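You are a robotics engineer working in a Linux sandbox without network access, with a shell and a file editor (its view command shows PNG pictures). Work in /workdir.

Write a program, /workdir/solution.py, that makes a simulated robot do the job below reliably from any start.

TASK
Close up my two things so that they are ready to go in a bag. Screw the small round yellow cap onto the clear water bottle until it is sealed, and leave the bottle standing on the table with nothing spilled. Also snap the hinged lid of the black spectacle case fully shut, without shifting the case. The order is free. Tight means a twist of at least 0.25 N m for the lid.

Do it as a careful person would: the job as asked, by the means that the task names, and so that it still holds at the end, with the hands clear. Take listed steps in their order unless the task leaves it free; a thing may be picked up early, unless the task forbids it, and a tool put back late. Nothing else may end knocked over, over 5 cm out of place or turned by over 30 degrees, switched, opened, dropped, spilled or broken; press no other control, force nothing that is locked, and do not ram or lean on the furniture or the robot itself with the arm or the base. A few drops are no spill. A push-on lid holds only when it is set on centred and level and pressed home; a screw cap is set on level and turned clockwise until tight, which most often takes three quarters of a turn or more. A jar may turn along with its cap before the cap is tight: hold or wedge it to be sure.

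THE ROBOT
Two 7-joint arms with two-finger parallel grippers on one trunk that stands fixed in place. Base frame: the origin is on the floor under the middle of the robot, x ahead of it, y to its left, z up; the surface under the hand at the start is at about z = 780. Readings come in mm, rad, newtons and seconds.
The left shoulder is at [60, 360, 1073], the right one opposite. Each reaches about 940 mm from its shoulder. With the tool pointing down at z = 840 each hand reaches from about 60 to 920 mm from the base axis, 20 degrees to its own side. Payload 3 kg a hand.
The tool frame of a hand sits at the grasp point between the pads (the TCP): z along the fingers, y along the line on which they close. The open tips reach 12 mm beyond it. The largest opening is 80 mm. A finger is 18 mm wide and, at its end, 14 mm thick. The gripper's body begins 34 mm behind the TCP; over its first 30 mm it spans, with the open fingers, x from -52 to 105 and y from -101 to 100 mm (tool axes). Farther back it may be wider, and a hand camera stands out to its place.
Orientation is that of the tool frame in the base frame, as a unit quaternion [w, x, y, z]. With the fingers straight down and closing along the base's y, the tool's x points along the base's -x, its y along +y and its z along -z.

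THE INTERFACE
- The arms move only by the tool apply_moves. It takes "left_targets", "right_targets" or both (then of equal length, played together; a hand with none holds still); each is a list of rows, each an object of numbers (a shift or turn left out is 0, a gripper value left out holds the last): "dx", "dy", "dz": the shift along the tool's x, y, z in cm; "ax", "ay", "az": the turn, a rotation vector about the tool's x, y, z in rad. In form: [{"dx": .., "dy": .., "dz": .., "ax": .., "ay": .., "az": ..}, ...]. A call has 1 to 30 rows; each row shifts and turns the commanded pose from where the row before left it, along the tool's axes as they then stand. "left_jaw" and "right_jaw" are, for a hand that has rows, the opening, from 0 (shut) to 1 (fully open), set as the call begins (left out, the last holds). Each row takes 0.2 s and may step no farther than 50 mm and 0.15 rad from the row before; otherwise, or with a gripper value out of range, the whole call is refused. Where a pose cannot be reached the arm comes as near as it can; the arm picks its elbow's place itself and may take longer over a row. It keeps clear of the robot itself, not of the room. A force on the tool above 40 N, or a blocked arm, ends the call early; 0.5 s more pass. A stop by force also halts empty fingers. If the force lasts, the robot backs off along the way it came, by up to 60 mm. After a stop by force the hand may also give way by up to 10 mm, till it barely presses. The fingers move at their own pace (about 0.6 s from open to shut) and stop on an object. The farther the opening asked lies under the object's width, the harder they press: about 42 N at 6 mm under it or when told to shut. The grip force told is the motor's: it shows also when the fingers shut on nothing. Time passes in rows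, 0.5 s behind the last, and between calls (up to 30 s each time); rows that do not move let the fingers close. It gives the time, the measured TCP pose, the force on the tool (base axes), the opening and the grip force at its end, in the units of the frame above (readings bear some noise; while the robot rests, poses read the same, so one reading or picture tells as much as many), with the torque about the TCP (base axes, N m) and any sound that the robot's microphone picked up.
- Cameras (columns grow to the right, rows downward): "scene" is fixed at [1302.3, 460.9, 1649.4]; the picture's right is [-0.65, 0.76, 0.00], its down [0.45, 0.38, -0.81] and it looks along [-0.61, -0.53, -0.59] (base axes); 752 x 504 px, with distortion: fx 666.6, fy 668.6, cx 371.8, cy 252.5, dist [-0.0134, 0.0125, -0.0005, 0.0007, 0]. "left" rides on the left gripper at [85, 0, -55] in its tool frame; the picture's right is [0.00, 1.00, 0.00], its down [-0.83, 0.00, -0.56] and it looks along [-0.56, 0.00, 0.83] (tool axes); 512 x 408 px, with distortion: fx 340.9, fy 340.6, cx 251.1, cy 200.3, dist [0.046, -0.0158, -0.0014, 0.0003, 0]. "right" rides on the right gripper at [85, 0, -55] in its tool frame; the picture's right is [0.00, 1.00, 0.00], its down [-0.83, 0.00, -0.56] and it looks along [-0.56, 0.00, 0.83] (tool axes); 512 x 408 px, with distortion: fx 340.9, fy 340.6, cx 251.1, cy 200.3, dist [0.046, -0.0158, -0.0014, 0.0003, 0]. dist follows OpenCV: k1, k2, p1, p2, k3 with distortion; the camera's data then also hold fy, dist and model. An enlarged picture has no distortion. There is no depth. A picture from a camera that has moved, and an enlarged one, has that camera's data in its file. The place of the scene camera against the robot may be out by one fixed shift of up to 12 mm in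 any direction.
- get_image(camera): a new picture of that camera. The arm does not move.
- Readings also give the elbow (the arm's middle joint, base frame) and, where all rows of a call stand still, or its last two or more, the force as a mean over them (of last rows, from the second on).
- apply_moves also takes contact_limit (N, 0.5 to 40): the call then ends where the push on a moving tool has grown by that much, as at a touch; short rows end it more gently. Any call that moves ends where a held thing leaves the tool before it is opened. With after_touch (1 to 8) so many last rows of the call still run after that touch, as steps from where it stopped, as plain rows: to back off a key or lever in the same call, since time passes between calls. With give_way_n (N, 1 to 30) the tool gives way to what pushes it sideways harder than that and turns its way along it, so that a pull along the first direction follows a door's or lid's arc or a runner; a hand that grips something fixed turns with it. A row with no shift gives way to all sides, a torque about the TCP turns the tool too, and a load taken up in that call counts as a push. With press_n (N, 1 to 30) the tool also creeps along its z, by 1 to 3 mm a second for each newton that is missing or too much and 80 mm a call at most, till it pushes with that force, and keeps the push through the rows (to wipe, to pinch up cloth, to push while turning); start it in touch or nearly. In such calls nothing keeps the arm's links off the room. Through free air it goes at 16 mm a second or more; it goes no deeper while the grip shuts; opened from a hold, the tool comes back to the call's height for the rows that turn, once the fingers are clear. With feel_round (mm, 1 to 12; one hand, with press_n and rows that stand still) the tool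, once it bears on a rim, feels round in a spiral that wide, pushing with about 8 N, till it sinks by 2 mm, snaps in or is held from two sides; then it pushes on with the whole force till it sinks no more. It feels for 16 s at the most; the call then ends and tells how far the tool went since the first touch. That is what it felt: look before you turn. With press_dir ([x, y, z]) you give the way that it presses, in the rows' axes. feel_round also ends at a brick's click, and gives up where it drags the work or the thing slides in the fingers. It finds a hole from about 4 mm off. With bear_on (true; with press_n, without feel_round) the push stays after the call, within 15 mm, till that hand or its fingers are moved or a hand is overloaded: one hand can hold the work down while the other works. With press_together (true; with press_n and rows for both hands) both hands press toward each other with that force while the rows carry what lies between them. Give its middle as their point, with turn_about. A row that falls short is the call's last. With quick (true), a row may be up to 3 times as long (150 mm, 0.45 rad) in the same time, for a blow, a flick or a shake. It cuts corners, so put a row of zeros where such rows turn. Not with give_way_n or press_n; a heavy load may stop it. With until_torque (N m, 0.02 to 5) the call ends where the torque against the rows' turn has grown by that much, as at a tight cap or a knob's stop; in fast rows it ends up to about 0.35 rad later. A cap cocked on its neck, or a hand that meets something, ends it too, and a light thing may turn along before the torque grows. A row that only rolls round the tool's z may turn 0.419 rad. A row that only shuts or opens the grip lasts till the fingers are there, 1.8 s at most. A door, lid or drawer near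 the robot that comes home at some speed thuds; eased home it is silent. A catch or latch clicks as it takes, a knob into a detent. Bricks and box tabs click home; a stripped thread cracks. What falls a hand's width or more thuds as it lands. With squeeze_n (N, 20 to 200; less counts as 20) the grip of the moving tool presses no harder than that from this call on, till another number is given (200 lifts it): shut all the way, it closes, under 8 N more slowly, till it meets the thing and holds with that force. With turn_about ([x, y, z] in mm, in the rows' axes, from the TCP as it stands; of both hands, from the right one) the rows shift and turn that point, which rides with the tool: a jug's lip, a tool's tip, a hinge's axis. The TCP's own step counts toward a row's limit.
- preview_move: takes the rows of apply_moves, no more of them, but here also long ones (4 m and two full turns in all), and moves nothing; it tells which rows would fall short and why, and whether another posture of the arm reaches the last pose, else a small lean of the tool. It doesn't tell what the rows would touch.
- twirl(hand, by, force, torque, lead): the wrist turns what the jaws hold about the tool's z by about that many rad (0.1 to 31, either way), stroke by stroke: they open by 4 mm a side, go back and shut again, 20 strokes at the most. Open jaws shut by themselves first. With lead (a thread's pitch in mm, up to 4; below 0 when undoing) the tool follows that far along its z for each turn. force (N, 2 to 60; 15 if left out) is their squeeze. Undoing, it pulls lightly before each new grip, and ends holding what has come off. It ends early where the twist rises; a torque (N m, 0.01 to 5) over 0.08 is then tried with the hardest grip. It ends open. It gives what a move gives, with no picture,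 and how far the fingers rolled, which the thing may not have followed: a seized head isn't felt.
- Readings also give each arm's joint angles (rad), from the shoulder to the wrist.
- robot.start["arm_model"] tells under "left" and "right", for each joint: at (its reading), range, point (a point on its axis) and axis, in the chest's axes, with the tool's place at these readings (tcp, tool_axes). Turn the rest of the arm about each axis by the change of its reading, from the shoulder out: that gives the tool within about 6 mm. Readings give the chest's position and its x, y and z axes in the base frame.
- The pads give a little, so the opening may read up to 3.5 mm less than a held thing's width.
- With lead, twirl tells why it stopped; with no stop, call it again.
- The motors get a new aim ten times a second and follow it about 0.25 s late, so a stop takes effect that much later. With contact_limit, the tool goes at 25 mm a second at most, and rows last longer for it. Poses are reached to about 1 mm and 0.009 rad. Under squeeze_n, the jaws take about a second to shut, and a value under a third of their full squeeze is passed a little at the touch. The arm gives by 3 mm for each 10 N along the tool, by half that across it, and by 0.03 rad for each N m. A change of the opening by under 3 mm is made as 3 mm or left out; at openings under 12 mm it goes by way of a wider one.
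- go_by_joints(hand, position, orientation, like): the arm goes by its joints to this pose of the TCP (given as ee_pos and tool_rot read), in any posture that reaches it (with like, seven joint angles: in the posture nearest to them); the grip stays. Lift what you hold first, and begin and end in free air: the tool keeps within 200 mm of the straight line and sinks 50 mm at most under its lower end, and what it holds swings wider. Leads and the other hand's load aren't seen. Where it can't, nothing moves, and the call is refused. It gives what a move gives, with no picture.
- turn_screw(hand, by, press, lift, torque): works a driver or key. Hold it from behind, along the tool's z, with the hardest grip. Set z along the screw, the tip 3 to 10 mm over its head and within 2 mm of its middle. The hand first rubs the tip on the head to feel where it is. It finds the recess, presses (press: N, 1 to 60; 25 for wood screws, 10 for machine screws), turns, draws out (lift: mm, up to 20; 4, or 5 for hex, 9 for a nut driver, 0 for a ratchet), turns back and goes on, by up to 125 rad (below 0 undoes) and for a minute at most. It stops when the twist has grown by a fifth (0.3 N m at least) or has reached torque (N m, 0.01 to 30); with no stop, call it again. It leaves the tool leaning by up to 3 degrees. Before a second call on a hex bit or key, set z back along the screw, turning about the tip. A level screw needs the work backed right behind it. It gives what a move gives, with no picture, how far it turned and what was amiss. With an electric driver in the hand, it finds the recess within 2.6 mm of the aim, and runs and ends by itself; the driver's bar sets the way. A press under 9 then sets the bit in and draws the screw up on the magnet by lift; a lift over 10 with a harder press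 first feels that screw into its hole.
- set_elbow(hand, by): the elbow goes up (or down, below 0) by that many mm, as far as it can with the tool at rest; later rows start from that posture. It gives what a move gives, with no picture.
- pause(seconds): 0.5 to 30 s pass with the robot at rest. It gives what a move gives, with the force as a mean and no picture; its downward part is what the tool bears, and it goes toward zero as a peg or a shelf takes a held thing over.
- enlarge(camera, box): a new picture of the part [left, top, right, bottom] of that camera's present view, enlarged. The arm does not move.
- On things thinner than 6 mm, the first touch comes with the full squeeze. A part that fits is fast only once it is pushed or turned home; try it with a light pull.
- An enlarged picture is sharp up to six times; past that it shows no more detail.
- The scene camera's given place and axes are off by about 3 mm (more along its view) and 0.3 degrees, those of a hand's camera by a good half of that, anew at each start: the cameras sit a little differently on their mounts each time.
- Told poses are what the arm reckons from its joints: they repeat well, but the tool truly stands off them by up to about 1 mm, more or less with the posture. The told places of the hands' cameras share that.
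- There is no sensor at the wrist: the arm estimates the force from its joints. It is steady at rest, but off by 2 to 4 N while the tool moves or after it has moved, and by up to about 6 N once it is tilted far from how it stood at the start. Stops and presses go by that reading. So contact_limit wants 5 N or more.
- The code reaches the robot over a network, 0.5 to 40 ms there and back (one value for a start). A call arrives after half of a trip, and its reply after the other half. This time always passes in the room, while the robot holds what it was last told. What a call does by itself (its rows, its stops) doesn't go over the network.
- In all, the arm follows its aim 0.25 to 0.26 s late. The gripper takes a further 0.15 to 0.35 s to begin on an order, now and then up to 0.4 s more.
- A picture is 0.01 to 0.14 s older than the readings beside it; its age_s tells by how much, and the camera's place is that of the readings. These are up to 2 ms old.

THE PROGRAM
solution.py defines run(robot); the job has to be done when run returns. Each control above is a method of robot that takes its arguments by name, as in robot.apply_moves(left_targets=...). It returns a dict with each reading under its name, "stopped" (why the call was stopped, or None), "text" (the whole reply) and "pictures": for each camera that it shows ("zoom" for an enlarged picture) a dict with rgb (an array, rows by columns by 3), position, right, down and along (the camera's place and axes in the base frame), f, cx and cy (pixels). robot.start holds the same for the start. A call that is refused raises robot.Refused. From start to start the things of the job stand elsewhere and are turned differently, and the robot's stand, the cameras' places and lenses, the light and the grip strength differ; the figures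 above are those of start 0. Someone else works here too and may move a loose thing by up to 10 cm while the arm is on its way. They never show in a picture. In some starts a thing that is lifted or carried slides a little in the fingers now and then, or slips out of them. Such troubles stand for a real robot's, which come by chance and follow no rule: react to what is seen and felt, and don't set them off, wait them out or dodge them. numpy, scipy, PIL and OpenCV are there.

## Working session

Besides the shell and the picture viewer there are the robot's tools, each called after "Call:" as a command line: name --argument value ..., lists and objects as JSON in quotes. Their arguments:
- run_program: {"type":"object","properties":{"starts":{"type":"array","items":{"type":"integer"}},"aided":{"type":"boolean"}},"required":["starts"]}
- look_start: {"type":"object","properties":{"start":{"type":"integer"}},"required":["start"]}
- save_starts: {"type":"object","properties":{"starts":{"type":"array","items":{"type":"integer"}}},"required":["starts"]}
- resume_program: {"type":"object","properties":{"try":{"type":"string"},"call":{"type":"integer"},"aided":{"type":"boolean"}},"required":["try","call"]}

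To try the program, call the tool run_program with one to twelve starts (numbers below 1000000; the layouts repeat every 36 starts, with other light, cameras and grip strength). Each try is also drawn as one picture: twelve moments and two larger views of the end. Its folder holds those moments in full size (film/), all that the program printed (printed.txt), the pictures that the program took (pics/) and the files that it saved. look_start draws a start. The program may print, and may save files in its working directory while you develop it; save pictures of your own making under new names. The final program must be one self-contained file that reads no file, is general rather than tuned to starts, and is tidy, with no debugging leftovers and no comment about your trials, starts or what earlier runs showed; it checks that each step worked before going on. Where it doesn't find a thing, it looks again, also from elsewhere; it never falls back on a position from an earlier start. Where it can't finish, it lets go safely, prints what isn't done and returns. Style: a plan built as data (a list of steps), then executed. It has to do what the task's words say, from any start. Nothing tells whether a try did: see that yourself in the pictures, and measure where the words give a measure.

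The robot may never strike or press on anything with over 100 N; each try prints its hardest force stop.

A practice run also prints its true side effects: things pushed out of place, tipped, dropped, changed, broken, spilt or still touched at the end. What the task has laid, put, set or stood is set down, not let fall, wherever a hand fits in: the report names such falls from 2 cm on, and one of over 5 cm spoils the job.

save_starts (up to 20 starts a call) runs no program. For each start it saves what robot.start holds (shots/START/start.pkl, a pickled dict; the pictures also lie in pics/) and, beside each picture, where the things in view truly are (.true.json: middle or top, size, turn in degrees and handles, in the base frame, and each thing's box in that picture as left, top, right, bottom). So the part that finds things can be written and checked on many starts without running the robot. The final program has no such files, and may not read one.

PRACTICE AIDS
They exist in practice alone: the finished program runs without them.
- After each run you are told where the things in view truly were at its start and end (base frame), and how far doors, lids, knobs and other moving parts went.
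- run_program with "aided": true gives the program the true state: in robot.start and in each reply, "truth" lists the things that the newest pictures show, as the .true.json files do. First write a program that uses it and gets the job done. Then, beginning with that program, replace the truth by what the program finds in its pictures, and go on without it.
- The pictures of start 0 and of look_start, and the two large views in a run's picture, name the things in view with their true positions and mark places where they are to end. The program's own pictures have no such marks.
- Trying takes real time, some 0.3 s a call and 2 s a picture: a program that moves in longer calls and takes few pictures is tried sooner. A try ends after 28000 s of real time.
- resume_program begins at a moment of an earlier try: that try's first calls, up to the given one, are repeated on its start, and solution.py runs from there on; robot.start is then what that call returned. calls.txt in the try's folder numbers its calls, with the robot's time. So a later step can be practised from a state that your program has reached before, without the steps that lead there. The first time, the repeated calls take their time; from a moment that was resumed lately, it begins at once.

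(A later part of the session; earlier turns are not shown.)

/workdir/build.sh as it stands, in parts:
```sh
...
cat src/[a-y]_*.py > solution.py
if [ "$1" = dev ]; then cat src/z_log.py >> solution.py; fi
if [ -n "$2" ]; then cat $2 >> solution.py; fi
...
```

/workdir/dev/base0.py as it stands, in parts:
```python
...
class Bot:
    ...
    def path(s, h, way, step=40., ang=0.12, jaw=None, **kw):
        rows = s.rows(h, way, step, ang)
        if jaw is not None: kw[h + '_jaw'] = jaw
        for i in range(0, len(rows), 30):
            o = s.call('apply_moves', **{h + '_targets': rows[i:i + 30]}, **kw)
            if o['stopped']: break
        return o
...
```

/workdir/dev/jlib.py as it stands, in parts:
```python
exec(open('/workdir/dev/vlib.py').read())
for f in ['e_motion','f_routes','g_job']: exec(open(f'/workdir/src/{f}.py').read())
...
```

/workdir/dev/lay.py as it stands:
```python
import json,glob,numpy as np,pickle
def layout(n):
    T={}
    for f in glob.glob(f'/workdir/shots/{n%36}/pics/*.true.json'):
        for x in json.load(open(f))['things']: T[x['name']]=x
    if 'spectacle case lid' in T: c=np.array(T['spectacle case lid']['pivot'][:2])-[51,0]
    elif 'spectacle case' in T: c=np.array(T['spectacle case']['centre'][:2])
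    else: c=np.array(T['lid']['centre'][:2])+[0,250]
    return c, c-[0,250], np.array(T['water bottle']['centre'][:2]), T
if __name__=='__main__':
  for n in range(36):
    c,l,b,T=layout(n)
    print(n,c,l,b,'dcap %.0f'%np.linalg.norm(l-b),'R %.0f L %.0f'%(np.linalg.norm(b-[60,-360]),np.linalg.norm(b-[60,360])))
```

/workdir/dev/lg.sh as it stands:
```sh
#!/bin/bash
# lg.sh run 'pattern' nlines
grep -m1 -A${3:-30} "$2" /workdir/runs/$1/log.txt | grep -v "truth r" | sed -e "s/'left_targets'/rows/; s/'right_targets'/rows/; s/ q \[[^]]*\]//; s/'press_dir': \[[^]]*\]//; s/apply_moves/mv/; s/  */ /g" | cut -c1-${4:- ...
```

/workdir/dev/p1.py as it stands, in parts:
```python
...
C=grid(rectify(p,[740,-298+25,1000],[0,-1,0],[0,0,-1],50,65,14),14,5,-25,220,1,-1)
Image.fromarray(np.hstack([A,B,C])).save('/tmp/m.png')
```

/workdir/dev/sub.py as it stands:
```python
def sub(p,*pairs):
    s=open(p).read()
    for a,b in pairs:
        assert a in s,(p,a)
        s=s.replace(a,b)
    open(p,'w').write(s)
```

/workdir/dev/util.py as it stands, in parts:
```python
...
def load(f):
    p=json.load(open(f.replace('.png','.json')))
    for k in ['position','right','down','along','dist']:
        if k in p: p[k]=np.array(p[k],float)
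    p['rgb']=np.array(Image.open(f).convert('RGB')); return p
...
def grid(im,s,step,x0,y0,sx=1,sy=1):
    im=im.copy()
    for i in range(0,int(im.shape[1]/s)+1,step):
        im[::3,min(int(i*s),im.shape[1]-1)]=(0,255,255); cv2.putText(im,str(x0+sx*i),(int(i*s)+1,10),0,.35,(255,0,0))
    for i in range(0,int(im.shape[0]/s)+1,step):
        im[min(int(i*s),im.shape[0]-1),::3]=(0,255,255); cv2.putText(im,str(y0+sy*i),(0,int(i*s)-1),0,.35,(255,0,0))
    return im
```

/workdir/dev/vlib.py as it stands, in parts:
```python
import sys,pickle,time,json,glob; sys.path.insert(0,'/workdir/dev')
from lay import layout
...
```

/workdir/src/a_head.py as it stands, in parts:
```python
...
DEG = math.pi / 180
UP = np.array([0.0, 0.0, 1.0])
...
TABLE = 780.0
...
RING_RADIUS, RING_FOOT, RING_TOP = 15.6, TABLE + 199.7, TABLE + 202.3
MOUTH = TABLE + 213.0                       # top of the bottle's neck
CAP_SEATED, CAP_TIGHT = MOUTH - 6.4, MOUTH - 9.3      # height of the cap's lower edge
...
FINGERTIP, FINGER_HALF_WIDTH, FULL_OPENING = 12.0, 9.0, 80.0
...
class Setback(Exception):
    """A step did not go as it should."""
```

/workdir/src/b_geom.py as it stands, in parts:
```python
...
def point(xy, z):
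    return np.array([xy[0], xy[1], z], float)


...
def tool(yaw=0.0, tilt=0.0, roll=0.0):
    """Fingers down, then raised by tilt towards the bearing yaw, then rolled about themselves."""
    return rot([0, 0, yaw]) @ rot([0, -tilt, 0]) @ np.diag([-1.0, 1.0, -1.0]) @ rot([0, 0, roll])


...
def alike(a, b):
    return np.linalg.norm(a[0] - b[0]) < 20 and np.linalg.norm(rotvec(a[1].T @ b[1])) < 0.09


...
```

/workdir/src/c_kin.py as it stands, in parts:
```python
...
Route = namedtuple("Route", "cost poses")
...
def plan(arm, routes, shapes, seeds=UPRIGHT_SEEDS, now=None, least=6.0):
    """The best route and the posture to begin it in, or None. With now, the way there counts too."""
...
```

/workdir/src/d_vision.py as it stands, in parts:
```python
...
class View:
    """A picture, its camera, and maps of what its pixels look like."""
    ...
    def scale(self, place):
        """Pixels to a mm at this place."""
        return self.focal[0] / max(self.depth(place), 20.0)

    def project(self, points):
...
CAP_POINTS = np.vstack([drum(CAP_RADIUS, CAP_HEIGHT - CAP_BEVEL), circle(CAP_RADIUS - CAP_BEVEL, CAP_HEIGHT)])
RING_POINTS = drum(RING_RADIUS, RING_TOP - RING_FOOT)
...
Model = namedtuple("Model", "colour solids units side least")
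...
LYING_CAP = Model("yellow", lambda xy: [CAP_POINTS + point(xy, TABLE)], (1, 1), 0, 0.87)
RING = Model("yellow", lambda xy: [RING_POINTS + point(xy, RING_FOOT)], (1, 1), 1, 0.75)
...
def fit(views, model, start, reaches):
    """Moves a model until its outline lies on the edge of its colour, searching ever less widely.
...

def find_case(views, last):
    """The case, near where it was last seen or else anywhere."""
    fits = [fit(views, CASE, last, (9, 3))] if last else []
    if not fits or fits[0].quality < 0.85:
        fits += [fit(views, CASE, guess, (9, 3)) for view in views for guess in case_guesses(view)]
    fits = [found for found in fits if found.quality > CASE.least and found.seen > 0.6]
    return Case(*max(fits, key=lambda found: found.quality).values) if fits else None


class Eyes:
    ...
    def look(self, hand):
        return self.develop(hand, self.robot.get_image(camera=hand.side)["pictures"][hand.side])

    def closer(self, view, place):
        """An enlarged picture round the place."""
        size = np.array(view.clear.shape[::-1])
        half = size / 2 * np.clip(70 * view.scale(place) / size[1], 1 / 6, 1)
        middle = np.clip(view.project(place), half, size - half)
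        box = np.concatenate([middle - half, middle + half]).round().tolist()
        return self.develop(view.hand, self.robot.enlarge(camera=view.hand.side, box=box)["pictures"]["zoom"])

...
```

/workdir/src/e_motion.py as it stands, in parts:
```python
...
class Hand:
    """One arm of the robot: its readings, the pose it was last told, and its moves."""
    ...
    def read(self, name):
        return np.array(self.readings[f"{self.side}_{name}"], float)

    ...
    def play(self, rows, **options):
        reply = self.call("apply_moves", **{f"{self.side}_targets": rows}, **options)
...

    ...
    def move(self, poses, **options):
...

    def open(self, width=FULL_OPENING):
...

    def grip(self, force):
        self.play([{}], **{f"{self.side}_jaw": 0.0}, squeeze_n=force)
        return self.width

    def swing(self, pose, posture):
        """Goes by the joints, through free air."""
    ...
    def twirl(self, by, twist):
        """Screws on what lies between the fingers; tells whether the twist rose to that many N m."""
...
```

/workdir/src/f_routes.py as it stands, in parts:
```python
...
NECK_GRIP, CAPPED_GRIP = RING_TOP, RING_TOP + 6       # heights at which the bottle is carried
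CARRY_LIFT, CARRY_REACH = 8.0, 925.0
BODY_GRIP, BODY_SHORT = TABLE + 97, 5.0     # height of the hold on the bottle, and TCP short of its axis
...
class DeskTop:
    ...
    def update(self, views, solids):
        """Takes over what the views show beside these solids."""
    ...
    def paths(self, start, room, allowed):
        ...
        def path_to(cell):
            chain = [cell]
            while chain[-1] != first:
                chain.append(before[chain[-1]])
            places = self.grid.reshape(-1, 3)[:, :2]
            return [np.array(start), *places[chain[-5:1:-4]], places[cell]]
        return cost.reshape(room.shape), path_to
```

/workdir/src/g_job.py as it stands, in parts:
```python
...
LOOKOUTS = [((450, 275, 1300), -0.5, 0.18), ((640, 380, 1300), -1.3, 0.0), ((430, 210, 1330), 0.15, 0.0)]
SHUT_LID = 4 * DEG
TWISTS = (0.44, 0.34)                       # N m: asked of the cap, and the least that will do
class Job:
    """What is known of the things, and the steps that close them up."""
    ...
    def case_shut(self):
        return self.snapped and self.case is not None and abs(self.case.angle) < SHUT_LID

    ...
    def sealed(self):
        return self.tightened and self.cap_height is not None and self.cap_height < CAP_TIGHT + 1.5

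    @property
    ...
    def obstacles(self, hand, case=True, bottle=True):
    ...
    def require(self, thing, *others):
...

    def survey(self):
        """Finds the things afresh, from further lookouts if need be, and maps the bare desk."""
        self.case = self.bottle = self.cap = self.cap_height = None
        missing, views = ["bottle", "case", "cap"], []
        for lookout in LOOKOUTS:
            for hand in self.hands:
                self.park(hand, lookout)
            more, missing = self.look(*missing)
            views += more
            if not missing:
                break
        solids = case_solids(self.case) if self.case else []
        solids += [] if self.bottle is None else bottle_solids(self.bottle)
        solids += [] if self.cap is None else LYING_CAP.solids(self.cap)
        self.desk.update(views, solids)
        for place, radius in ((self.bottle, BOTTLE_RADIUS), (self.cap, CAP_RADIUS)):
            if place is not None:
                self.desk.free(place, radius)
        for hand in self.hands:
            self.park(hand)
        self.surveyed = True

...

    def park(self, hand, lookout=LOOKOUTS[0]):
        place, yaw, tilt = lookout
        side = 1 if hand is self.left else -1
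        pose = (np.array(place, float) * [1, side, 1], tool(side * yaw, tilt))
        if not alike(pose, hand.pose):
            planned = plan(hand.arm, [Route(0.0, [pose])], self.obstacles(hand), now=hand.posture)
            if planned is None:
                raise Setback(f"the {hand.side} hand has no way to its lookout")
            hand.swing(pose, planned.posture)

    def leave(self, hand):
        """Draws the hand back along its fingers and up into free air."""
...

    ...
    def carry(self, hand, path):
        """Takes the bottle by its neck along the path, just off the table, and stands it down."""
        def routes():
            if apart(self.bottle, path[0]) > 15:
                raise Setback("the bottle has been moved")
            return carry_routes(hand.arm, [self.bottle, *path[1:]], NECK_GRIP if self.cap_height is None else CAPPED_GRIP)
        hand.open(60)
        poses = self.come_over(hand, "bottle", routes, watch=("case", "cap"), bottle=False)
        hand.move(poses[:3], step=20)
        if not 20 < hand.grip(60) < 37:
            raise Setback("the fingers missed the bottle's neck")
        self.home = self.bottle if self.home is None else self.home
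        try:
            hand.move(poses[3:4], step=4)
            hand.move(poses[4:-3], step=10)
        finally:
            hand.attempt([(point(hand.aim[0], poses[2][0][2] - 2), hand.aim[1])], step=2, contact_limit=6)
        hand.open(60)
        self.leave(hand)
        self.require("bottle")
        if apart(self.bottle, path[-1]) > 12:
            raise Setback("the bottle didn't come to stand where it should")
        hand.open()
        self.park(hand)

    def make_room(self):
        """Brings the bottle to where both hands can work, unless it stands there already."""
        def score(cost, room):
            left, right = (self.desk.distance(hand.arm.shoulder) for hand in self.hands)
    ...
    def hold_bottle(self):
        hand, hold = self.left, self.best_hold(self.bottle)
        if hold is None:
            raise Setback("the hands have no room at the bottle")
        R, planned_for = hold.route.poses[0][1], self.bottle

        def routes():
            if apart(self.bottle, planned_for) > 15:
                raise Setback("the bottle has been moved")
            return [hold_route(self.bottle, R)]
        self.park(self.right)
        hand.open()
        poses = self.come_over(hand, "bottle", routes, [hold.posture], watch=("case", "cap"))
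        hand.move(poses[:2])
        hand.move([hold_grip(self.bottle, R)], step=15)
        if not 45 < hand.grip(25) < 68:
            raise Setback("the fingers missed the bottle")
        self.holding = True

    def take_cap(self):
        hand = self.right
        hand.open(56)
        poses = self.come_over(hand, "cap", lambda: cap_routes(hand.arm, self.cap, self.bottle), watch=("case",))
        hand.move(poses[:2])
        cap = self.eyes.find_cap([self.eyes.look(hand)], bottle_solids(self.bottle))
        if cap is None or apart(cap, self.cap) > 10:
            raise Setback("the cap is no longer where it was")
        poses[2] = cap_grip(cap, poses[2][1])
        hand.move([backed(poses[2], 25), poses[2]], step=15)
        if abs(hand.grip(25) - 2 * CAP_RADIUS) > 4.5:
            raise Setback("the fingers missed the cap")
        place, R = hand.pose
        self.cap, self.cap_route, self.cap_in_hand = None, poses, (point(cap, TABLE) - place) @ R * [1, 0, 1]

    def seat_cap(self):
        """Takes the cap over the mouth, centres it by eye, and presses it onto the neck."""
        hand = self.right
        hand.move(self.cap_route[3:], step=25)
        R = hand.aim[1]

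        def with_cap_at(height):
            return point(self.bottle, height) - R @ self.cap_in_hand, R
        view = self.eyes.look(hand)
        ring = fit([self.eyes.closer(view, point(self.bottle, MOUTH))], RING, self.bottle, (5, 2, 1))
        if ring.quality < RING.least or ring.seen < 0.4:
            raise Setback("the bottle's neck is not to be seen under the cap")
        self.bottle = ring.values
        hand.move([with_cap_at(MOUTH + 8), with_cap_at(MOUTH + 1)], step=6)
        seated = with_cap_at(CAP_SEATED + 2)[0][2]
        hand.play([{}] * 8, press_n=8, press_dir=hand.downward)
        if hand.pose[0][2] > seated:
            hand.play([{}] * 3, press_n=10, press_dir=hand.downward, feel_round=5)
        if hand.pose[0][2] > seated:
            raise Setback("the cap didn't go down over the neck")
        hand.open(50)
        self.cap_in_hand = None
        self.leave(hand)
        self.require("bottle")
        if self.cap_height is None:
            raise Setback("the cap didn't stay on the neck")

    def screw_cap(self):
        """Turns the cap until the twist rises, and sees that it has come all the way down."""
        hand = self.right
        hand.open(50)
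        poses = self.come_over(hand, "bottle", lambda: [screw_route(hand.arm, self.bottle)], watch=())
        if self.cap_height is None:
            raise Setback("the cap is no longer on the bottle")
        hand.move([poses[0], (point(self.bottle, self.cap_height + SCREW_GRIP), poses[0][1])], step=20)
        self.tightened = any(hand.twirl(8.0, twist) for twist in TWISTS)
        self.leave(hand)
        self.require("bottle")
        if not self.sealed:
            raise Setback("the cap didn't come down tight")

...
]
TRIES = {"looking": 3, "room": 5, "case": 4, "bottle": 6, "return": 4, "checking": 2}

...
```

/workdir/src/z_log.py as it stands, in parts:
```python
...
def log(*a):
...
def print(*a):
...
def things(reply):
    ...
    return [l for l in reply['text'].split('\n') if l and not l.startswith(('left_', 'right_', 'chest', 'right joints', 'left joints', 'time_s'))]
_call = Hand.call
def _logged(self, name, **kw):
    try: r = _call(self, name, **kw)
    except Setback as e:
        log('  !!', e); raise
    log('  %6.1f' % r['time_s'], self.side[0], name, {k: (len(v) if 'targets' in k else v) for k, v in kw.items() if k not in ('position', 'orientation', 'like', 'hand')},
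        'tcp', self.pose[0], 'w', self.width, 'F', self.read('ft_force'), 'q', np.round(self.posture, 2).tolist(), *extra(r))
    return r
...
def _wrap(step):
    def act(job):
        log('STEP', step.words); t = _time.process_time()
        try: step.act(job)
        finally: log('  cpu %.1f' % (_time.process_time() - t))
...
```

```bash
cd /workdir; cat > /tmp/e.py <<'E'
import sys; sys.path.insert(0,'/workdir/dev')
from sub import sub
sub('src/e_motion.py',
('''    def grip(self, force):
        self.play([{}], **{f"{self.side}_jaw": 0.0}, squeeze_n=force)
        return self.width
''','''    def grip(self, force, width=0.0):
        """Closes towards that width with no more than that force; returns the width it comes to."""
        self.play([{}], **{f"{self.side}_jaw": width / FULL_OPENING}, squeeze_n=force)
        return self.width
'''))
sub('src/f_routes.py',
('''            places = self.grid.reshape(-1, 3)[:, :2]
            return [np.array(start), *places[chain[-5:1:-4]], places[cell]]
''','''            places = np.vstack([start, self.grid.reshape(-1, 3)[chain[::-1], :2]])
            run = np.append(0, np.cumsum(np.linalg.norm(np.diff(places, axis=0), axis=1)))
            stops = np.linspace(0, run[-1], 1 + max(1, math.ceil(run[-1] / CARRY_STRETCH)))
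            return list(np.column_stack([np.interp(stops, run, places[:, i]) for i in (0, 1)]))
'''),
('CARRY_LIFT, CARRY_REACH = 8.0, 925.0','CARRY_LIFT, CARRY_STRETCH, CARRY_REACH = 8.0, 32.0, 925.0'))
sub('src/d_vision.py',
('''def find_case(''','''def sag(view, points, place):
    """How far the lower edge of a held yellow thing hangs under that place, or None if it isn't seen."""
    found = fit([view], Model("yellow", lambda drop: [points + place - drop[0] * UP], (1,), 1, 0), [0.0], (6, 2, 1))
    return found.values[0] if found.quality > 0.6 else None


def find_case('''))
sub('src/g_job.py',
('SHUT_LID = 4 * DEG','SHUT_LID = 10 * DEG                         # a lid that was pressed home looks no wider open than this\nSOFT_HOLD = (57.0, 55.0, 53.0), 9.0         # openings tried on the thin bottle, until it is held with so many N'),
('abs(self.case.angle) < SHUT_LID','self.case.angle < SHUT_LID'),
('''        return self.tightened and self.cap_height is not None and self.cap_height < CAP_TIGHT + 1.5
''','''        return self.tightened and self.cap_height is not None
'''),
('''        self.case = self.bottle = self.cap = self.cap_height = None
        missing, views = ["bottle", "case", "cap"], []
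        for lookout in LOOKOUTS:
            for hand in self.hands:
                self.park(hand, lookout)
            more, missing = self.look(*missing)
            views += more
            if not missing:
                break
''','''        missing, views = ["bottle", "case", "cap"], []
        self.cap_height = None
        for lookout in LOOKOUTS:
            self.park(*self.hands, lookout=lookout)
            more, missing = self.look(*missing)
            views += more
            if not missing:
                break
        for thing in missing:
            setattr(self, thing, None)
'''),
('''        for hand in self.hands:
            self.park(hand)
        self.surveyed = True
''','''        self.park(*self.hands)
        self.surveyed = True
'''),
('''    def park(self, hand, lookout=LOOKOUTS[0]):
        place, yaw, tilt = lookout
        side = 1 if hand is self.left else -1
        pose = (np.array(place, float) * [1, side, 1], tool(side * yaw, tilt))
        if not alike(pose, hand.pose):
            planned = plan(hand.arm, [Route(0.0, [pose])], self.obstacles(hand), now=hand.posture)
            if planned is None:
                raise Setback(f"the {hand.side} hand has no way to its lookout")
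            hand.swing(pose, planned.posture)
''','''    def park(self, *hands, lookout=LOOKOUTS[0]):
        """Takes the hands to their lookouts; one that finds the other in its way goes second."""
        (place, yaw, tilt), waiting = lookout, list(hands)
        for hand in 2 * hands:
            side = 1 if hand is self.left else -1
            pose = (np.array(place, float) * [1, side, 1], tool(side * yaw, tilt))
            if hand in waiting and not alike(pose, hand.pose):
                planned = plan(hand.arm, [Route(0.0, [pose])], self.obstacles(hand), now=hand.posture)
                if planned is None:
                    continue
                hand.swing(pose, planned.posture)
            waiting = [other for other in waiting if other is not hand]
        if waiting:
            raise Setback(f"the {waiting[0].side} hand has no way to its lookout")
'''),
('''        self.home = self.bottle if self.home is None else self.home
        try:
            hand.move(poses[3:4], step=4)
            hand.move(poses[4:-3], step=10)
        finally:
''','''        self.home = self.bottle if self.home is None else self.home

        def neck_sag():
            drop = sag(self.eyes.look(hand), RING_POINTS, hand.pose[0] - (poses[2][0][2] - RING_FOOT) * UP)
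            if drop is None:
                raise Setback("the bottle's neck is not to be seen between the fingers")
            return drop
        at_rest = neck_sag()
        try:
            hand.move(poses[3:4], step=4)
            for pose in poses[4:-3]:
                hand.move([pose], step=11)
                self.bottle = hand.pose[0][:2]
                if abs(neck_sag() - at_rest) > 3:
                    raise Setback("the bottle slid in the fingers")
        finally:
'''),
('''        if not 45 < hand.grip(25) < 68:
            raise Setback("the fingers missed the bottle")
        self.holding = True
''','''        widths, force = SOFT_HOLD
        for width in widths:
            hand.grip(20, width)
            if hand.read("grip_force") > force:
                self.holding = True
                return
            hand.open(74)
        raise Setback("the fingers missed the bottle")
'''),
('''        place, R = hand.pose
        self.cap, self.cap_route, self.cap_in_hand = None, poses, (point(cap, TABLE) - place) @ R * [1, 0, 1]
''','''        held = fit([self.eyes.look(hand)], LYING_CAP._replace(side=1), cap, (5, 2, 1))
        if held.quality < 0.6:
            raise Setback("the cap is not to be seen between the fingers")
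        place, R = hand.pose
        self.cap, self.cap_route, self.cap_in_hand = None, poses, (point(held.values, TABLE) - place) @ R
'''),
('''        view = self.eyes.look(hand)
        ring = fit([self.eyes.closer(view, point(self.bottle, MOUTH))], RING, self.bottle, (5, 2, 1))
        if ring.quality < RING.least or ring.seen < 0.4:
''','''        view = self.eyes.look(hand)
        drop = sag(view, CAP_POINTS, hand.pose[0] + hand.pose[1] @ self.cap_in_hand)
        print("drop", drop, self.cap_in_hand)
        if drop is None:
            raise Setback("the cap no longer sits in the fingers")
        if drop > 1.5:
            self.cap_in_hand = self.cap_in_hand - drop * UP @ R
        ring = fit([self.eyes.closer(view, point(self.bottle, MOUTH))], RING, self.bottle, (5, 2, 1))
        print("ring", ring)
        if ring.quality < RING.least or ring.seen < 0.25:
'''),
('''        self.tightened = any(hand.twirl(8.0, twist) for twist in TWISTS)
        self.leave(hand)
        self.require("bottle")
        if not self.sealed:
''','''        firm = any(hand.twirl(8.0, twist) for twist in TWISTS)
        self.leave(hand)
        self.require("bottle")
        self.tightened = firm and self.cap_height is not None and self.cap_height < CAP_TIGHT + 1.5
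        if not self.sealed:
'''),
('"room": 5,','"room": 8,'),('"return": 4','"return": 8'))
s=open('src/z_log.py').read()
s+='''
class _Proxy:
    def __init__(self, robot):
        self._r, self.n, self.start, self.Refused = robot, 0, robot.start, robot.Refused
        self.recs, self.T = [], {}
    def __getattr__(self, name):
        def call(**kw):
            self.n += 1
            r = getattr(self._r, name)(**kw)
            if r.get('truth'): self.T.update(things(r))
            if name in ('get_image', 'enlarge'):
                self.recs.append(dict(n=self.n, name=name, cam=kw['camera'], step=_now[0], truth={k: self.T[k] for k in ('water bottle', 'lid', 'spectacle case', 'spectacle case lid') if k in self.T},
                                      fresh=list(things(r)), hands={h.side: (h.pose, h.width, h.posture) for h in _job[0].hands} if _job else None))
                pickle.dump(self.recs, open('recs.pkl', 'wb'))
            return r
        return call
_job, _now = [], ['']
_init = Job.__init__
def _i(self, robot):
    _init(self, _Proxy(robot)); _job.append(self)
Job.__init__ = _i
'''
s=s.replace("log('STEP', step.words);","log('STEP', step.words); _now[0] = step.words;").replace("'w', self.width,","'w', self.width, 'g', self.read('grip_force'),")
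s=s.replace("_call = Hand.call","""_sag = sag
def sag(*a):
    r = _sag(*a); log('     sag', r if r is None else round(r, 1)); return r
_call = Hand.call""")
open('src/z_log.py','w').write(s)
E
python /tmp/e.py && ./build.sh dev; cat > dev/ev.sh <<'E'
#!/bin/bash
# ev.sh run [pattern] : key events
grep -v "truth r" /workdir/runs/$1/log.txt | grep -E "${2:-squeeze|twirl|PRINT|heard|feel|sag}" | sed -e "s/'left_targets'/rows/; s/'right_targets'/rows/; s/ q \[[^]]*\]//; s/'press_dir': \[[^]]*\]//; s/apply_moves/mv/; s/  */ /g; s/ cpu.*//; s/ F \[[^]]*\]//; s/{[^}]*}//" | cut -c1-${3:-170} | awk '/^ sag/{printf "%s", $0; s=1; next} {if(s)print ""; s=0; print}'
E
chmod +x dev/ev.sh
```

```text
(no output)
```

Call:
run_program --starts '[1,6,7,8]' --aided true

```text
start 1: the program ran to its end; ended at 501 s after 1038 calls; force stops 0; side effects: none; picture: runs/028_start1/film.png
truly, at the start (base frame, mm): water bottle middle [865.0, -58.0, 886.0], turned -62.0 degrees; spectacle case lid middle [866.0, 200.0, 848.0], turned to 100.0 degrees (shut 0.0, open 100.0); lid middle [791.0, -50.0, 786.0], turned -90.0 degrees
truly, at the end (base frame, mm): water bottle middle [695.0, 39.0, 886.0], turned -60.0 degrees; spectacle case lid middle [792.0, 199.0, 817.0], turned to -0.0 degrees (shut 0.0, open 100.0)
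truly, parts that move: spectacle case lid turns from 0 (shut) to 100 (open) degrees: 100 at the start, -0 to 100 on the way, -0 at the end; spray bottle trigger turns from 0 (shut) to 20 (open) degrees: -0 at the start, -0 to -0 on the way, -0 at the end; kitchen scale tare button slides from 0 (shut) to 2 (open) mm: -0 at the start, -0 to -0 on the way, -0 at the end; middle table drawer slides from 0 (shut) to 330 (open) mm: 0 at the start, 0 to 0 on the way, 0 at the end; poetry book cover turns from 0 (shut) to 180 (open) degrees: -0 at the start, -0 to -0 on the way, -0 at the end; left table drawer slides from 0 (shut) to 330 (open) mm: 0 at the start, 0 to 0 on the way, 0 at the end
Could not set the cap on the neck: the right hand was stopped: stopped in row 20 (right hand): the held thing left the tool; the commanded pose is now the measured one.
Could not hold the bottle: the bottle is not to be seen.
Could not hold the bottle: the bottle is not to be seen.
Could not hold the bottle: the bottle is not to be seen.
Could not hold the bottle: the bottle is not to be seen.
Could not hold the bottle: the bottle is not to be seen.
Could not put the bottle back: the bottle is not to be seen.
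Could not put the bottle back: the bottle is not to be seen.
Could not put the bottle back: the bottle is not to be seen.
Could not put the bottle back: the bottle is not to be seen.
Could not put the bottle back: the bottle is not to be seen.
Could not put the bottle back: the bottle is not to be seen.
Could not put the bottle back: the bottle is not to be seen.
Could not put the bottle back: the bottle is not to be seen.
Could not check the result: the bottle is not sealed; the bottle is not back where it stood.
Could not check the result: the bottle is not sealed; the bottle is not back where it stood.
Not done: the bottle is not sealed; the bottle is not back where it stood.

start 6: the program ran to its end; ended at 206 s after 160 calls; force stops 0; side effects: none; picture: runs/028_start6/film.png
truly, at the start (base frame, mm): water bottle middle [856.0, -35.0, 886.0], turned 135.0 degrees; spectacle case lid middle [804.0, 200.0, 848.0], turned to 100.0 degrees (shut 0.0, open 100.0)
truly, at the end (base frame, mm): water bottle middle [860.0, -34.0, 886.0], turned 119.0 degrees; spectacle case lid middle [732.0, 199.0, 817.0], turned to -0.0 degrees (shut 0.0, open 100.0)
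truly, parts that move: spectacle case lid turns from 0 (shut) to 100 (open) degrees: 100 at the start, -0 to 100 on the way, -0 at the end; spray bottle trigger turns from 0 (shut) to 20 (open) degrees: -0 at the start, -0 to -0 on the way, -0 at the end; kitchen scale tare button slides from 0 (shut) to 2 (open) mm: -0 at the start, -0 to -0 on the way, -0 at the end; middle table drawer slides from 0 (shut) to 330 (open) mm: 0 at the start, 0 to 0 on the way, 0 at the end; desk fan vanes turns from 0 (shut) to 180 (open) degrees: -0 at the start, -0 to -0 on the way, -0 at the end; desk fan speed dial turns from 0 (shut) to 120 (open) degrees: 0 at the start, 0 to 0 on the way, 0 at the end; poetry book cover turns from 0 (shut) to 180 (open) degrees: -0 at the start, -0 to -0 on the way, -0 at the end; left table drawer slides from 0 (shut) to 330 (open) mm: 0 at the start, 0 to 0 on the way, 0 at the end
drop -0.2406249999999999 [-0.5 -0.7 13.7]
ring Sighting(values=array([ 729.9, -179.9]), quality=np.float64(0.8146538419127356), seen=np.float64(0.9999999999962454))
The bottle is sealed and the case is shut.

start 7: the program ran to its end; ended at 533 s after 563 calls; force stops 0; side effects: none; picture: runs/028_start7/film.png
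truly, at the start (base frame, mm): water bottle middle [790.0, 130.0, 886.0], turned -177.0 degrees; spectacle case lid middle [865.0, 261.0, 848.0], turned to 100.0 degrees (shut 0.0, open 100.0); lid middle [790.0, 11.0, 786.0], turned -90.0 degrees
truly, at the end (base frame, mm): water bottle middle [789.0, 132.0, 886.0], turned 172.0 degrees; spectacle case lid middle [790.0, 261.0, 817.0], turned to -0.0 degrees (shut 0.0, open 100.0)
truly, parts that move: spectacle case lid turns from 0 (shut) to 100 (open) degrees: 100 at the start, -0 to 100 on the way, -0 at the end; poetry book cover turns from 0 (shut) to 180 (open) degrees: -0 at the start, -0 to -0 on the way, -0 at the end; left table drawer slides from 0 (shut) to 330 (open) mm: 0 at the start, 0 to 0 on the way, 0 at the end; middle table drawer slides from 0 (shut) to 330 (open) mm: 0 at the start, 0 to 0 on the way, 0 at the end; kitchen scale tare button slides from 0 (shut) to 2 (open) mm: -0 at the start, -0 to -0 on the way, -0 at the end; spray bottle trigger turns from 0 (shut) to 20 (open) degrees: -0 at the start, -0 to -0 on the way, -0 at the end
drop 2.4937499999999995 [-1.3  1.  16.6]
ring Sighting(values=array([ 753.9, -115.1]), quality=np.float64(0.6950884140085546), seen=np.float64(0.9999999999964744))
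Could not set the cap on the neck: the bottle's neck is not to be seen under the cap.
drop -0.175 [ 0.9  1.6 14.1]
ring Sighting(values=array([ 734. , -168.6]), quality=np.float64(0.742816801385744), seen=np.float64(0.9999999999962408))
Could not set the cap on the neck: the bottle's neck is not to be seen under the cap.
Could not set the cap on the neck: the right hand was stopped: stopped in row 5 (right hand): the held thing left the tool; the commanded pose is now the measured one.
Could not take the cap: the cap is not to be seen.
Could not take the cap: the cap is not to be seen.
Could not take the cap: the cap is not to be seen.
Could not put the bottle back: the bottle's neck is not to be seen between the fingers.
Could not check the result: the bottle is not sealed.
Could not check the result: the bottle is not sealed.
Could not put the bottle back: the bottle slid in the fingers.
Not done: the bottle is not sealed.

start 8: the program ran to its end; ended at 755 s after 919 calls; force stops 0; side effects: none; picture: runs/028_start8/film.png
truly, at the start (base frame, mm): water bottle middle [942.0, 115.0, 886.0], turned -141.0 degrees; spectacle case lid middle [815.0, 258.0, 848.0], turned to 100.0 degrees (shut 0.0, open 100.0); lid middle [740.0, 8.0, 786.0], turned -90.0 degrees
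truly, at the end (base frame, mm): water bottle middle [943.0, 113.0, 886.0], turned -141.0 degrees; spectacle case lid middle [740.0, 258.0, 817.0], turned to -0.0 degrees (shut 0.0, open 100.0)
truly, parts that move: spectacle case lid turns from 0 (shut) to 100 (open) degrees: 100 at the start, -0 to 100 on the way, -0 at the end; poetry book cover turns from 0 (shut) to 180 (open) degrees: -0 at the start, -0 to -0 on the way, -0 at the end; spray bottle trigger turns from 0 (shut) to 20 (open) degrees: -0 at the start, -0 to -0 on the way, -0 at the end; desk fan vanes turns from 0 (shut) to 180 (open) degrees: -0 at the start, -0 to -0 on the way, -0 at the end; desk fan speed dial turns from 0 (shut) to 120 (open) degrees: 0 at the start, 0 to 0 on the way, 0 at the end; middle table drawer slides from 0 (shut) to 330 (open) mm: 0 at the start, 0 to 0 on the way, 0 at the end; kitchen scale tare button slides from 0 (shut) to 2 (open) mm: -0 at the start, -0 to -0 on the way, -0 at the end; left table drawer slides from 0 (shut) to 330 (open) mm: 0 at the start, 0 to 0 on the way, 0 at the end
Could not hold the bottle: the hands have no room at the bottle.
Could not take the cap: the right hand has no way to the cap.
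Could not take the cap: the right hand has no way to the cap.
drop 1.4874999999999998 [ 0.2  0.4 13.5]
ring Sighting(values=array([ 767.3, -111. ]), quality=np.float64(0.7453448113501324), seen=np.float64(0.9999999999963138))
Could not set the cap on the neck: the bottle's neck is not to be seen under the cap.
Could not take the cap: the right hand has no way to the cap.
Could not take the cap: the right hand has no way to the cap.
Could not put the bottle back: the bottle's neck is not to be seen between the fingers.
Could not put the bottle back: the bottle slid in the fingers.
Could not put the bottle back: the bottle slid in the fingers.
Could not put the bottle back: the bottle slid in the fingers.
Could not put the bottle back: the bottle slid in the fingers.
Could not check the result: the bottle is not sealed.
Could not make room to work: the bottle's neck is not to be seen between the fingers.
Could not make room to work: the bottle's neck is not to be seen between the fingers.
Could not check the result: the bottle is not sealed.
Could not put the bottle back: the bottle's neck is not to be seen between the fingers.
Could not put the bottle back: the bottle's neck is not to be seen between the fingers.
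Not done: the bottle is not sealed.
```

```bash
cd /workdir && ./dev/lg.sh 028_start1 "STEP hold" 36 240 | sed -e 's/ case \[\[.*//'
```

```text
STEP hold the bottle
 74.5 l mv {rows: 1, 'left_jaw': 1.0} tcp [ 450.1 275. 1300.1] w 80.0 g 0.0 F [ 1.2 -1. -2.3]
 78.4 l go_by_joints {} tcp [ 632.7 34.3 1068.1] w 80.0 g 0.1 F [ 3. 1.4 -0.2]
 truth l B [[695.0, 37.0, 886.0], -59.0, 0] cap [[791.0, -50.0, 786.0], -90.0, 0]
 LOOK ('bottle', 'case', 'cap') missing ['case'] case [792.8 199.5 -0.4 -5.6] bottle [694.7 39. ] capz None cap [791.7 -48.6] cpu 0.3
 80.6 l mv {rows: 7} tcp [633.7 38.3 877.4] w 80.0 g 0.1 F [ 3. 2.5 -1.2]
 82.0 l mv {rows: 4} tcp [689. 39.4 877.1] w 80.0 g 0.0 F [ 3.2 3. -1.4]
 83.7 l mv {rows: 1, 'left_jaw': 0.7125, 'squeeze_n': 20} tcp [688.9 38.7 877. ] w 58.9 g 11.5 F [ 3.3 2.8 -1.3]
 cpu 0.8
STEP take the cap
 84.8 r mv {rows: 1, 'right_jaw': 0.7} tcp [ 450.1 -274.8 1300.2] w 56.0 g 0.1 F [-0.6 0.9 -1.6]
 87.8 r go_by_joints {} tcp [ 786.8 -60.3 1068.3] w 56.0 g 0.1 F [-1.6 0.7 -0.6]
 truth l B [[695.0, 39.0, 887.0], -59.0, 0] cap [[791.0, -50.0, 786.0], -90.0, 0]
 LOOK ('cap', 'case') missing [] case [793.9 195.1 3.6 -0.2] bottle [694.7 39. ] capz None cap [790.2 -52.9] cpu 0.3
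 90.3 r mv {rows: 8} tcp [785. -65.2 850. ] w 56.0 g 0.0 F [ 0. 1. -0.8]
 91.9 r mv {rows: 5} tcp [789.4 -54.3 796.1] w 56.0 g 0.1 F [-0.6 1.1 1.2]
 93.8 r mv {rows: 1, 'right_jaw': 0.0, 'squeeze_n': 25} tcp [789.3 -54.4 796.3] w 30.7 g 24.0 F [-0.7 0.5 2.2]
 cpu 0.6
STEP set the cap on the neck
 98.6 r mv {rows: 20} tcp [ 694.1 37.1 1022.8] w 18.8 g 0.0 F [-0.1 1. -1.2] stopped in row 20 (right hand): the held thing left the tool; the commanded pose is now the measured one
 cpu 0.0
PRINT Could not set the cap on the neck: the right hand was stopped: stopped in row 20 (right hand): the held thing left the tool; the commanded pose is now the measured one.
 101.7 r mv {rows: 13} tcp [785.3 -64.7 850.2] w 0.0 g 0.1 F [-0.8 -0.8 -1. ]
 104.4 r mv {rows: 6, 'contact_limit': 8} tcp [789.9 -53.3 795.5] w 0.0 g 0.0 F [-1.3 1.4 0.3]
 105.5 r mv {rows: 1, 'right_jaw': 0.3125} tcp [789.9 -53.5 795.7] w 24.9 g 0.0 F [-1.3 1.7 -0.8]
 107.8 r mv {rows: 9} tcp [ 785.4 -63.5 1067.9] w 24.9 g 0.1 F [-0.2 1.8 -1.3]
 109.0 l mv {rows: 1, 'left_jaw': 1.0} tcp [688.5 38.8 876.9] w 79.8 g 0.1 F [ 3.6 4.1 -1.7]
 111.1 l mv {rows: 8} tcp [ 633. 37.9 1069. ] w 79.8 g 0.0 F [ 4.9 0.7 -2.1]
STEP find the things
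 114.9 l go_by_joints {} tcp [ 450.3 275.3 1299.8] w 79.8 g 0.1 F [3.2 0.6 0.1]
 117.8 r go_by_joints {} tcp [ 450. -275.1 1300.3] w 24.9 g 0.1 F [-0.7 1.3 -0.6]
 truth l B [[695.0, 39.0, 886.0], -60.0, 0] L [[792.0, 199.0, 817.0], -0.0]
```

```bash
cd /workdir && ./dev/ev.sh 028_start7 "squeeze|twirl|PRINT|heard|feel|sag|left the" 150 | head -60; grep -A12 "left the tool" runs/028_start7/log.txt | grep truth | cut -c1-120 | head -3
```

```text
 14.4 l mv  tcp [789.7 130.1 981.4] w 26.5 g 39.2
 sag -0.6 sag -0.5 sag 0.2 sag 0.0 sag -0.6 sag 1.7 sag 1.8 sag 2.0 sag 1.9 sag 1.7 sag 2.2
 46.1 l mv  tcp [865.5 261.2 876.7] w 6.1 g 35.7
 70.6 l mv  tcp [748.5 260.5 835.6] w 0.0 g 30.5 heard: click
 88.4 l mv  tcp [ 748.6 -115.7 877.6] w 58.8 g 10.6
 100.7 r mv  tcp [788.6 8.4 796.5] w 30.9 g 23.5
 sag 2.5
PRINT drop 2.4937499999999995 [-1.3 1. 16.6]
PRINT ring Sighting(values=array([ 753.9, -115.1]), quality=np.float64(0.6950884140085546), seen=np.float64(0.9999999999964744))
PRINT Could not set the cap on the neck: the bottle's neck is not to be seen under the cap.
 108.5 r mv  tcp [780.2 -0.9 849.8] w 7.1 g 0.1 stopped in row 13 (right hand): the held thing left the tool; the commanded pose is now the measured o
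 134.5 r mv  tcp [ 752.6 -114.9 982.2] w 26.2 g 39.4
 sag 1.4 sag 1.3 sag 1.6
 155.3 l mv  tcp [ 728.2 -167.5 877.6] w 58.1 g 7.3
 157.7 l mv  tcp [ 727.6 -167.7 877.8] w 57.1 g 11.1
 170.1 r mv  tcp [745.8 -45.4 794.1] w 30.9 g 23.2
 sag -0.2
PRINT drop -0.175 [ 0.9 1.6 14.1]
PRINT ring Sighting(values=array([ 734. , -168.6]), quality=np.float64(0.742816801385744), seen=np.float64(0.9999999999962408))
PRINT Could not set the cap on the neck: the bottle's neck is not to be seen under the cap.
 206.4 l mv  tcp [ 728.2 -165.2 877.6] w 58.1 g 6.7
 209.2 l mv  tcp [ 727.7 -165. 877.8] w 57.5 g 9.1
 223.0 r mv  tcp [747.6 -46. 794.4] w 30.6 g 22.6
 225.3 r mv  tcp [748.3 -46.2 887.6] w 0.0 g 29.8 stopped in row 5 (right hand): the held thing left the tool; the commanded pose is now the measured 
PRINT Could not set the cap on the neck: the right hand was stopped: stopped in row 5 (right hand): the held thing left the tool; the commanded pose i
 251.7 l mv  tcp [ 726.9 -162.6 878.1] w 59.2 g 9.4
PRINT Could not take the cap: the cap is not to be seen.
 282.1 l mv  tcp [ 727.2 -161.2 877.9] w 59.2 g 9.5
PRINT Could not take the cap: the cap is not to be seen.
 313.0 l mv  tcp [ 726.4 -160.1 877.8] w 59.2 g 10.2
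PRINT Could not take the cap: the cap is not to be seen.
 342.0 r mv  tcp [ 728.6 -160.9 982.2] w 26.2 g 38.8
 sag 1.2 sag 1.0 sag 1.1 sag 0.9 sag 1.2 sag 1.2 sag 1.2 sag 1.1 sag 1.1 sag None
PRINT Could not put the bottle back: the bottle's neck is not to be seen between the fingers.
 369.1 l mv  tcp [818.5 50.1 982.6] w 26.9 g 38.8
 sag 0.8 sag 0.6 sag 0.8 sag 0.7 sag 0.7 sag 1.5 sag 1.7 sag 1.4 sag 1.4 sag 1.7
 396.9 r mv  tcp [ 739.6 -164. 981.9] w 26.5 g 38.5
 sag 0.9 sag 1.3 sag 1.1 sag 1.2 sag 1.3 sag 0.9 sag 1.0 sag 0.9 sag 1.0 sag 1.3 sag 1.1 sag 1.2 sag 1.0
PRINT Could not check the result: the bottle is not sealed.
 430.4 l mv  tcp [788.8 133. 983.1] w 25.8 g 38.8
 sag 0.5 sag 0.5 sag 0.7 sag 0.4 sag 0.9 sag 1.2
 453.8 l mv  tcp [697.6 43.6 982.9] w 26.2 g 38.7
 sag 1.2 sag 1.1 sag 1.4 sag 1.0 sag 1.7 sag 1.5
PRINT Could not check the result: the bottle is not sealed.
 479.1 l mv  tcp [788.1 133.1 981.9] w 26.2 g 39.1
 sag -0.1 sag -0.1 sag -0.3 sag 0.5 sag -0.0 sag -0.2
 501.9 l mv  tcp [697.7 43.4 982.1] w 26.5 g 39.0
 sag 1.0 sag -9.6
PRINT Could not put the bottle back: the bottle slid in the fingers.
 519.5 l mv  tcp [710. 60.5 983. ] w 25.8 g 38.7
 sag 1.6 sag 1.3 sag 1.9 sag 1.1 sag 1.4
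PRINT Not done: the bottle is not sealed.
     truth l B [[752.0, -114.0, 886.0], 178.0, 0] L [[790.0, 261.0, 817.0], -0.0]
     truth r B [[752.0, -114.0, 886.0], 178.0, 0] L [[790.0, 261.0, 817.0], -0.0]
     truth l B [[731.0, -164.0, 886.0], 180.0, 0] L [[790.0, 261.0, 817.0], -0.0]
```

```bash
cd /workdir && cat > /tmp/r.py <<'E'
import pickle,sys
R=pickle.load(open(f'/workdir/runs/{sys.argv[1]}/recs.pkl','rb')); last=None
for r in R:
    t=r['truth'].get('lid')
    if t and 'lid' in r['fresh'] and (t['centre'],t.get('tilt'))!=last:
        last=(t['centre'],t.get('tilt')); print(r['n'],r['name'],r['cam'],r['step'],{k:v for k,v in t.items() if k not in('name','box')})
E
for s in 1 7 8; do echo $s; python /tmp/r.py 028_start$s | cut -c1-220; done; grep -n "STEP\|LOOK" runs/028_start1/log.txt | sed -n 22,34p | cut -c1-200
```

```text
1
9 get_image left make room to work {'centre': [791.0, -50.0, 786.0], 'size': [32.0, 32.0, 13.0], 'yaw': -90.0, 'tilt': 0, 'foot_top_z': [780.0, 793.0]}
87 get_image right take the cap {'centre': [791.0, -50.0, 787.0], 'size': [32.0, 32.0, 13.0], 'yaw': -90.0, 'tilt': 0, 'foot_top_z': [780.0, 793.0]}
124 get_image left hold the bottle {'centre': [695.0, 47.0, 993.0], 'size': [32.0, 32.0, 13.0], 'yaw': -73.0, 'tilt': 43, 'foot_top_z': [976.0, 1011.0]}
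7
9 get_image left make room to work {'centre': [790.0, 11.0, 786.0], 'size': [32.0, 32.0, 13.0], 'yaw': -90.0, 'tilt': 0, 'foot_top_z': [780.0, 793.0]}
91 get_image right take the cap {'centre': [790.0, 11.0, 787.0], 'size': [32.0, 32.0, 13.0], 'yaw': -90.0, 'tilt': 0, 'foot_top_z': [780.0, 793.0]}
93 get_image right set the cap on the neck {'centre': [753.0, -113.0, 1011.0], 'size': [32.0, 32.0, 13.0], 'yaw': -94.0, 'tilt': 0, 'foot_top_z': [1005.0, 1018.0]}
94 enlarge right set the cap on the neck {'centre': [754.0, -113.0, 1011.0], 'size': [32.0, 32.0, 13.0], 'yaw': -94.0, 'tilt': 0, 'foot_top_z': [1004.0, 1018.0]}
152 get_image right take the cap {'centre': [749.0, -44.0, 787.0], 'size': [32.0, 32.0, 13.0], 'yaw': 7.0, 'tilt': 180, 'foot_top_z': [780.0, 793.0]}
154 get_image right set the cap on the neck {'centre': [736.0, -165.0, 1015.0], 'size': [32.0, 32.0, 13.0], 'yaw': -1.0, 'tilt': 180, 'foot_top_z': [1008.0, 1021.0]}
170 get_image left hold the bottle {'centre': [749.0, -44.0, 786.0], 'size': [32.0, 32.0, 13.0], 'yaw': 7.0, 'tilt': 180, 'foot_top_z': [780.0, 793.0]}
193 get_image right take the cap {'centre': [749.0, -44.0, 787.0], 'size': [32.0, 32.0, 13.0], 'yaw': 7.0, 'tilt': 180, 'foot_top_z': [780.0, 793.0]}
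207 get_image left hold the bottle {'centre': [752.0, -42.0, 796.0], 'size': [32.0, 32.0, 13.0], 'yaw': -54.0, 'tilt': 90, 'foot_top_z': [774.0, 818.0]}
8
9 get_image left make room to work {'centre': [740.0, 8.0, 786.0], 'size': [32.0, 32.0, 13.0], 'yaw': -90.0, 'tilt': 0, 'foot_top_z': [780.0, 793.0]}
147 get_image right take the cap {'centre': [740.0, 8.0, 787.0], 'size': [32.0, 32.0, 13.0], 'yaw': -90.0, 'tilt': 0, 'foot_top_z': [780.0, 793.0]}
149 get_image right set the cap on the neck {'centre': [765.0, -114.0, 1012.0], 'size': [32.0, 32.0, 13.0], 'yaw': -104.0, 'tilt': 0, 'foot_top_z': [1006.0, 1019.0]}
165 get_image left make room to work {'centre': [742.0, 7.0, 786.0], 'size': [32.0, 32.0, 13.0], 'yaw': -95.0, 'tilt': 0, 'foot_top_z': [780.0, 793.0]}
138:  LOOK ('bottle', 'case', 'cap') missing ['bottle', 'case'] case [792.5 199.    0.   -5.3] bottle [693.2  41.7] capz 985.2 cap None cpu 0.8
142:STEP find the things
146:  LOOK ('bottle', 'case', 'cap') missing ['bottle', 'cap'] case [792.  199.4  -0.5  -5.3] bottle [693.2  41.7] capz None cap None cpu 1.1
151:  LOOK ('bottle', 'cap') missing [] case [792.  199.4  -0.5  -5.3] bottle [693.3  41.3] capz 985.27 cap None cpu 0.1
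155:STEP make room to work
157:STEP hold the bottle
162:  LOOK ('bottle', 'case', 'cap') missing ['bottle', 'case'] case [792.  199.4  -0.5  -5.3] bottle [693.3  41.3] capz 985.27 cap None cpu 0.7
166:STEP find the things
170:  LOOK ('bottle', 'case', 'cap') missing ['bottle', 'cap'] case [792.4 198.7  -0.8  -5.3] bottle [693.3  41.3] capz None cap None cpu 1.1
175:  LOOK ('bottle', 'cap') missing [] case [792.4 198.7  -0.8  -5.3] bottle [693.2  41.5] capz 985.18 cap None cpu 0.1
179:STEP make room to work
181:STEP hold the bottle
186:  LOOK ('bottle', 'case', 'cap') missing ['bottle', 'case'] case [792.4 198.7  -0.8  -5.3] bottle [693.2  41.5] capz 985.18 cap None cpu 0.7
```

```bash
cd /workdir
cat > /tmp/v.py <<'E'
import pickle,sys,glob
exec(open('/workdir/dev/vlib.py').read())
def crop(run,r):
    f=glob.glob(f'/workdir/runs/{run}/pics/{r["n"]:03d}_*.png')[0]; p=load(f); v=View(p,np.ones(3))
    c=np.array(r['truth']['lid']['centre']); px=v.project(c); h=36*v.scale(c)
    if not(0<px[0]<512 and 0<px[1]<408): return None
    im=cv2.resize(cv2.getRectSubPix(p['rgb'],(int(2*h),int(2*h)),tuple(map(float,px))),(200,200),interpolation=cv2.INTER_CUBIC)
    cv2.putText(im,f.split('/')[-1][:-4]+' %d'%r['truth']['lid']['tilt'],(2,12),0,.4,(255,0,255)); return im
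ims=[]
for run,ns in (('028_start7',[(100,108),(144,155),(200,222)]),('028_start1',[(100,140)])):
    R=pickle.load(open(f'/workdir/runs/{run}/recs.pkl','rb'))
    for k,r in enumerate(R):
        if any(a<=r['n']<=b for a,b in ns) and r['name']=='enlarge':
            nxt=[q for q in R[k:] if 'lid' in q['fresh']]
            r=dict(r,truth=nxt[0]['truth'] if nxt else r['truth'])
            im=crop(run,r)
            if im is not None: ims.append(im)
print(len(ims)); ims=ims[:24]
while len(ims)%6: ims.append(ims[0]*0)
Image.fromarray(np.vstack([np.hstack(ims[i:i+6]) for i in range(0,len(ims),6)])).save('/tmp/m.png')
E
python /tmp/v.py
```

```text
Traceback (most recent call last):
  File "/tmp/v.py", line 16, in <module>
    im=crop(run,r)
  File "/tmp/v.py", line 4, in crop
    f=glob.glob(f'/workdir/runs/{run}/pics/{r["n"]:03d}_*.png')[0]; p=load(f); v=View(p,np.ones(3))
      ~~~~~~~~~~~~~~~~~~~~~~~~~~~~~~~~~~~~~~~~~~~~~~~~~~~~~~~~~^^^
IndexError: list index out of range
```

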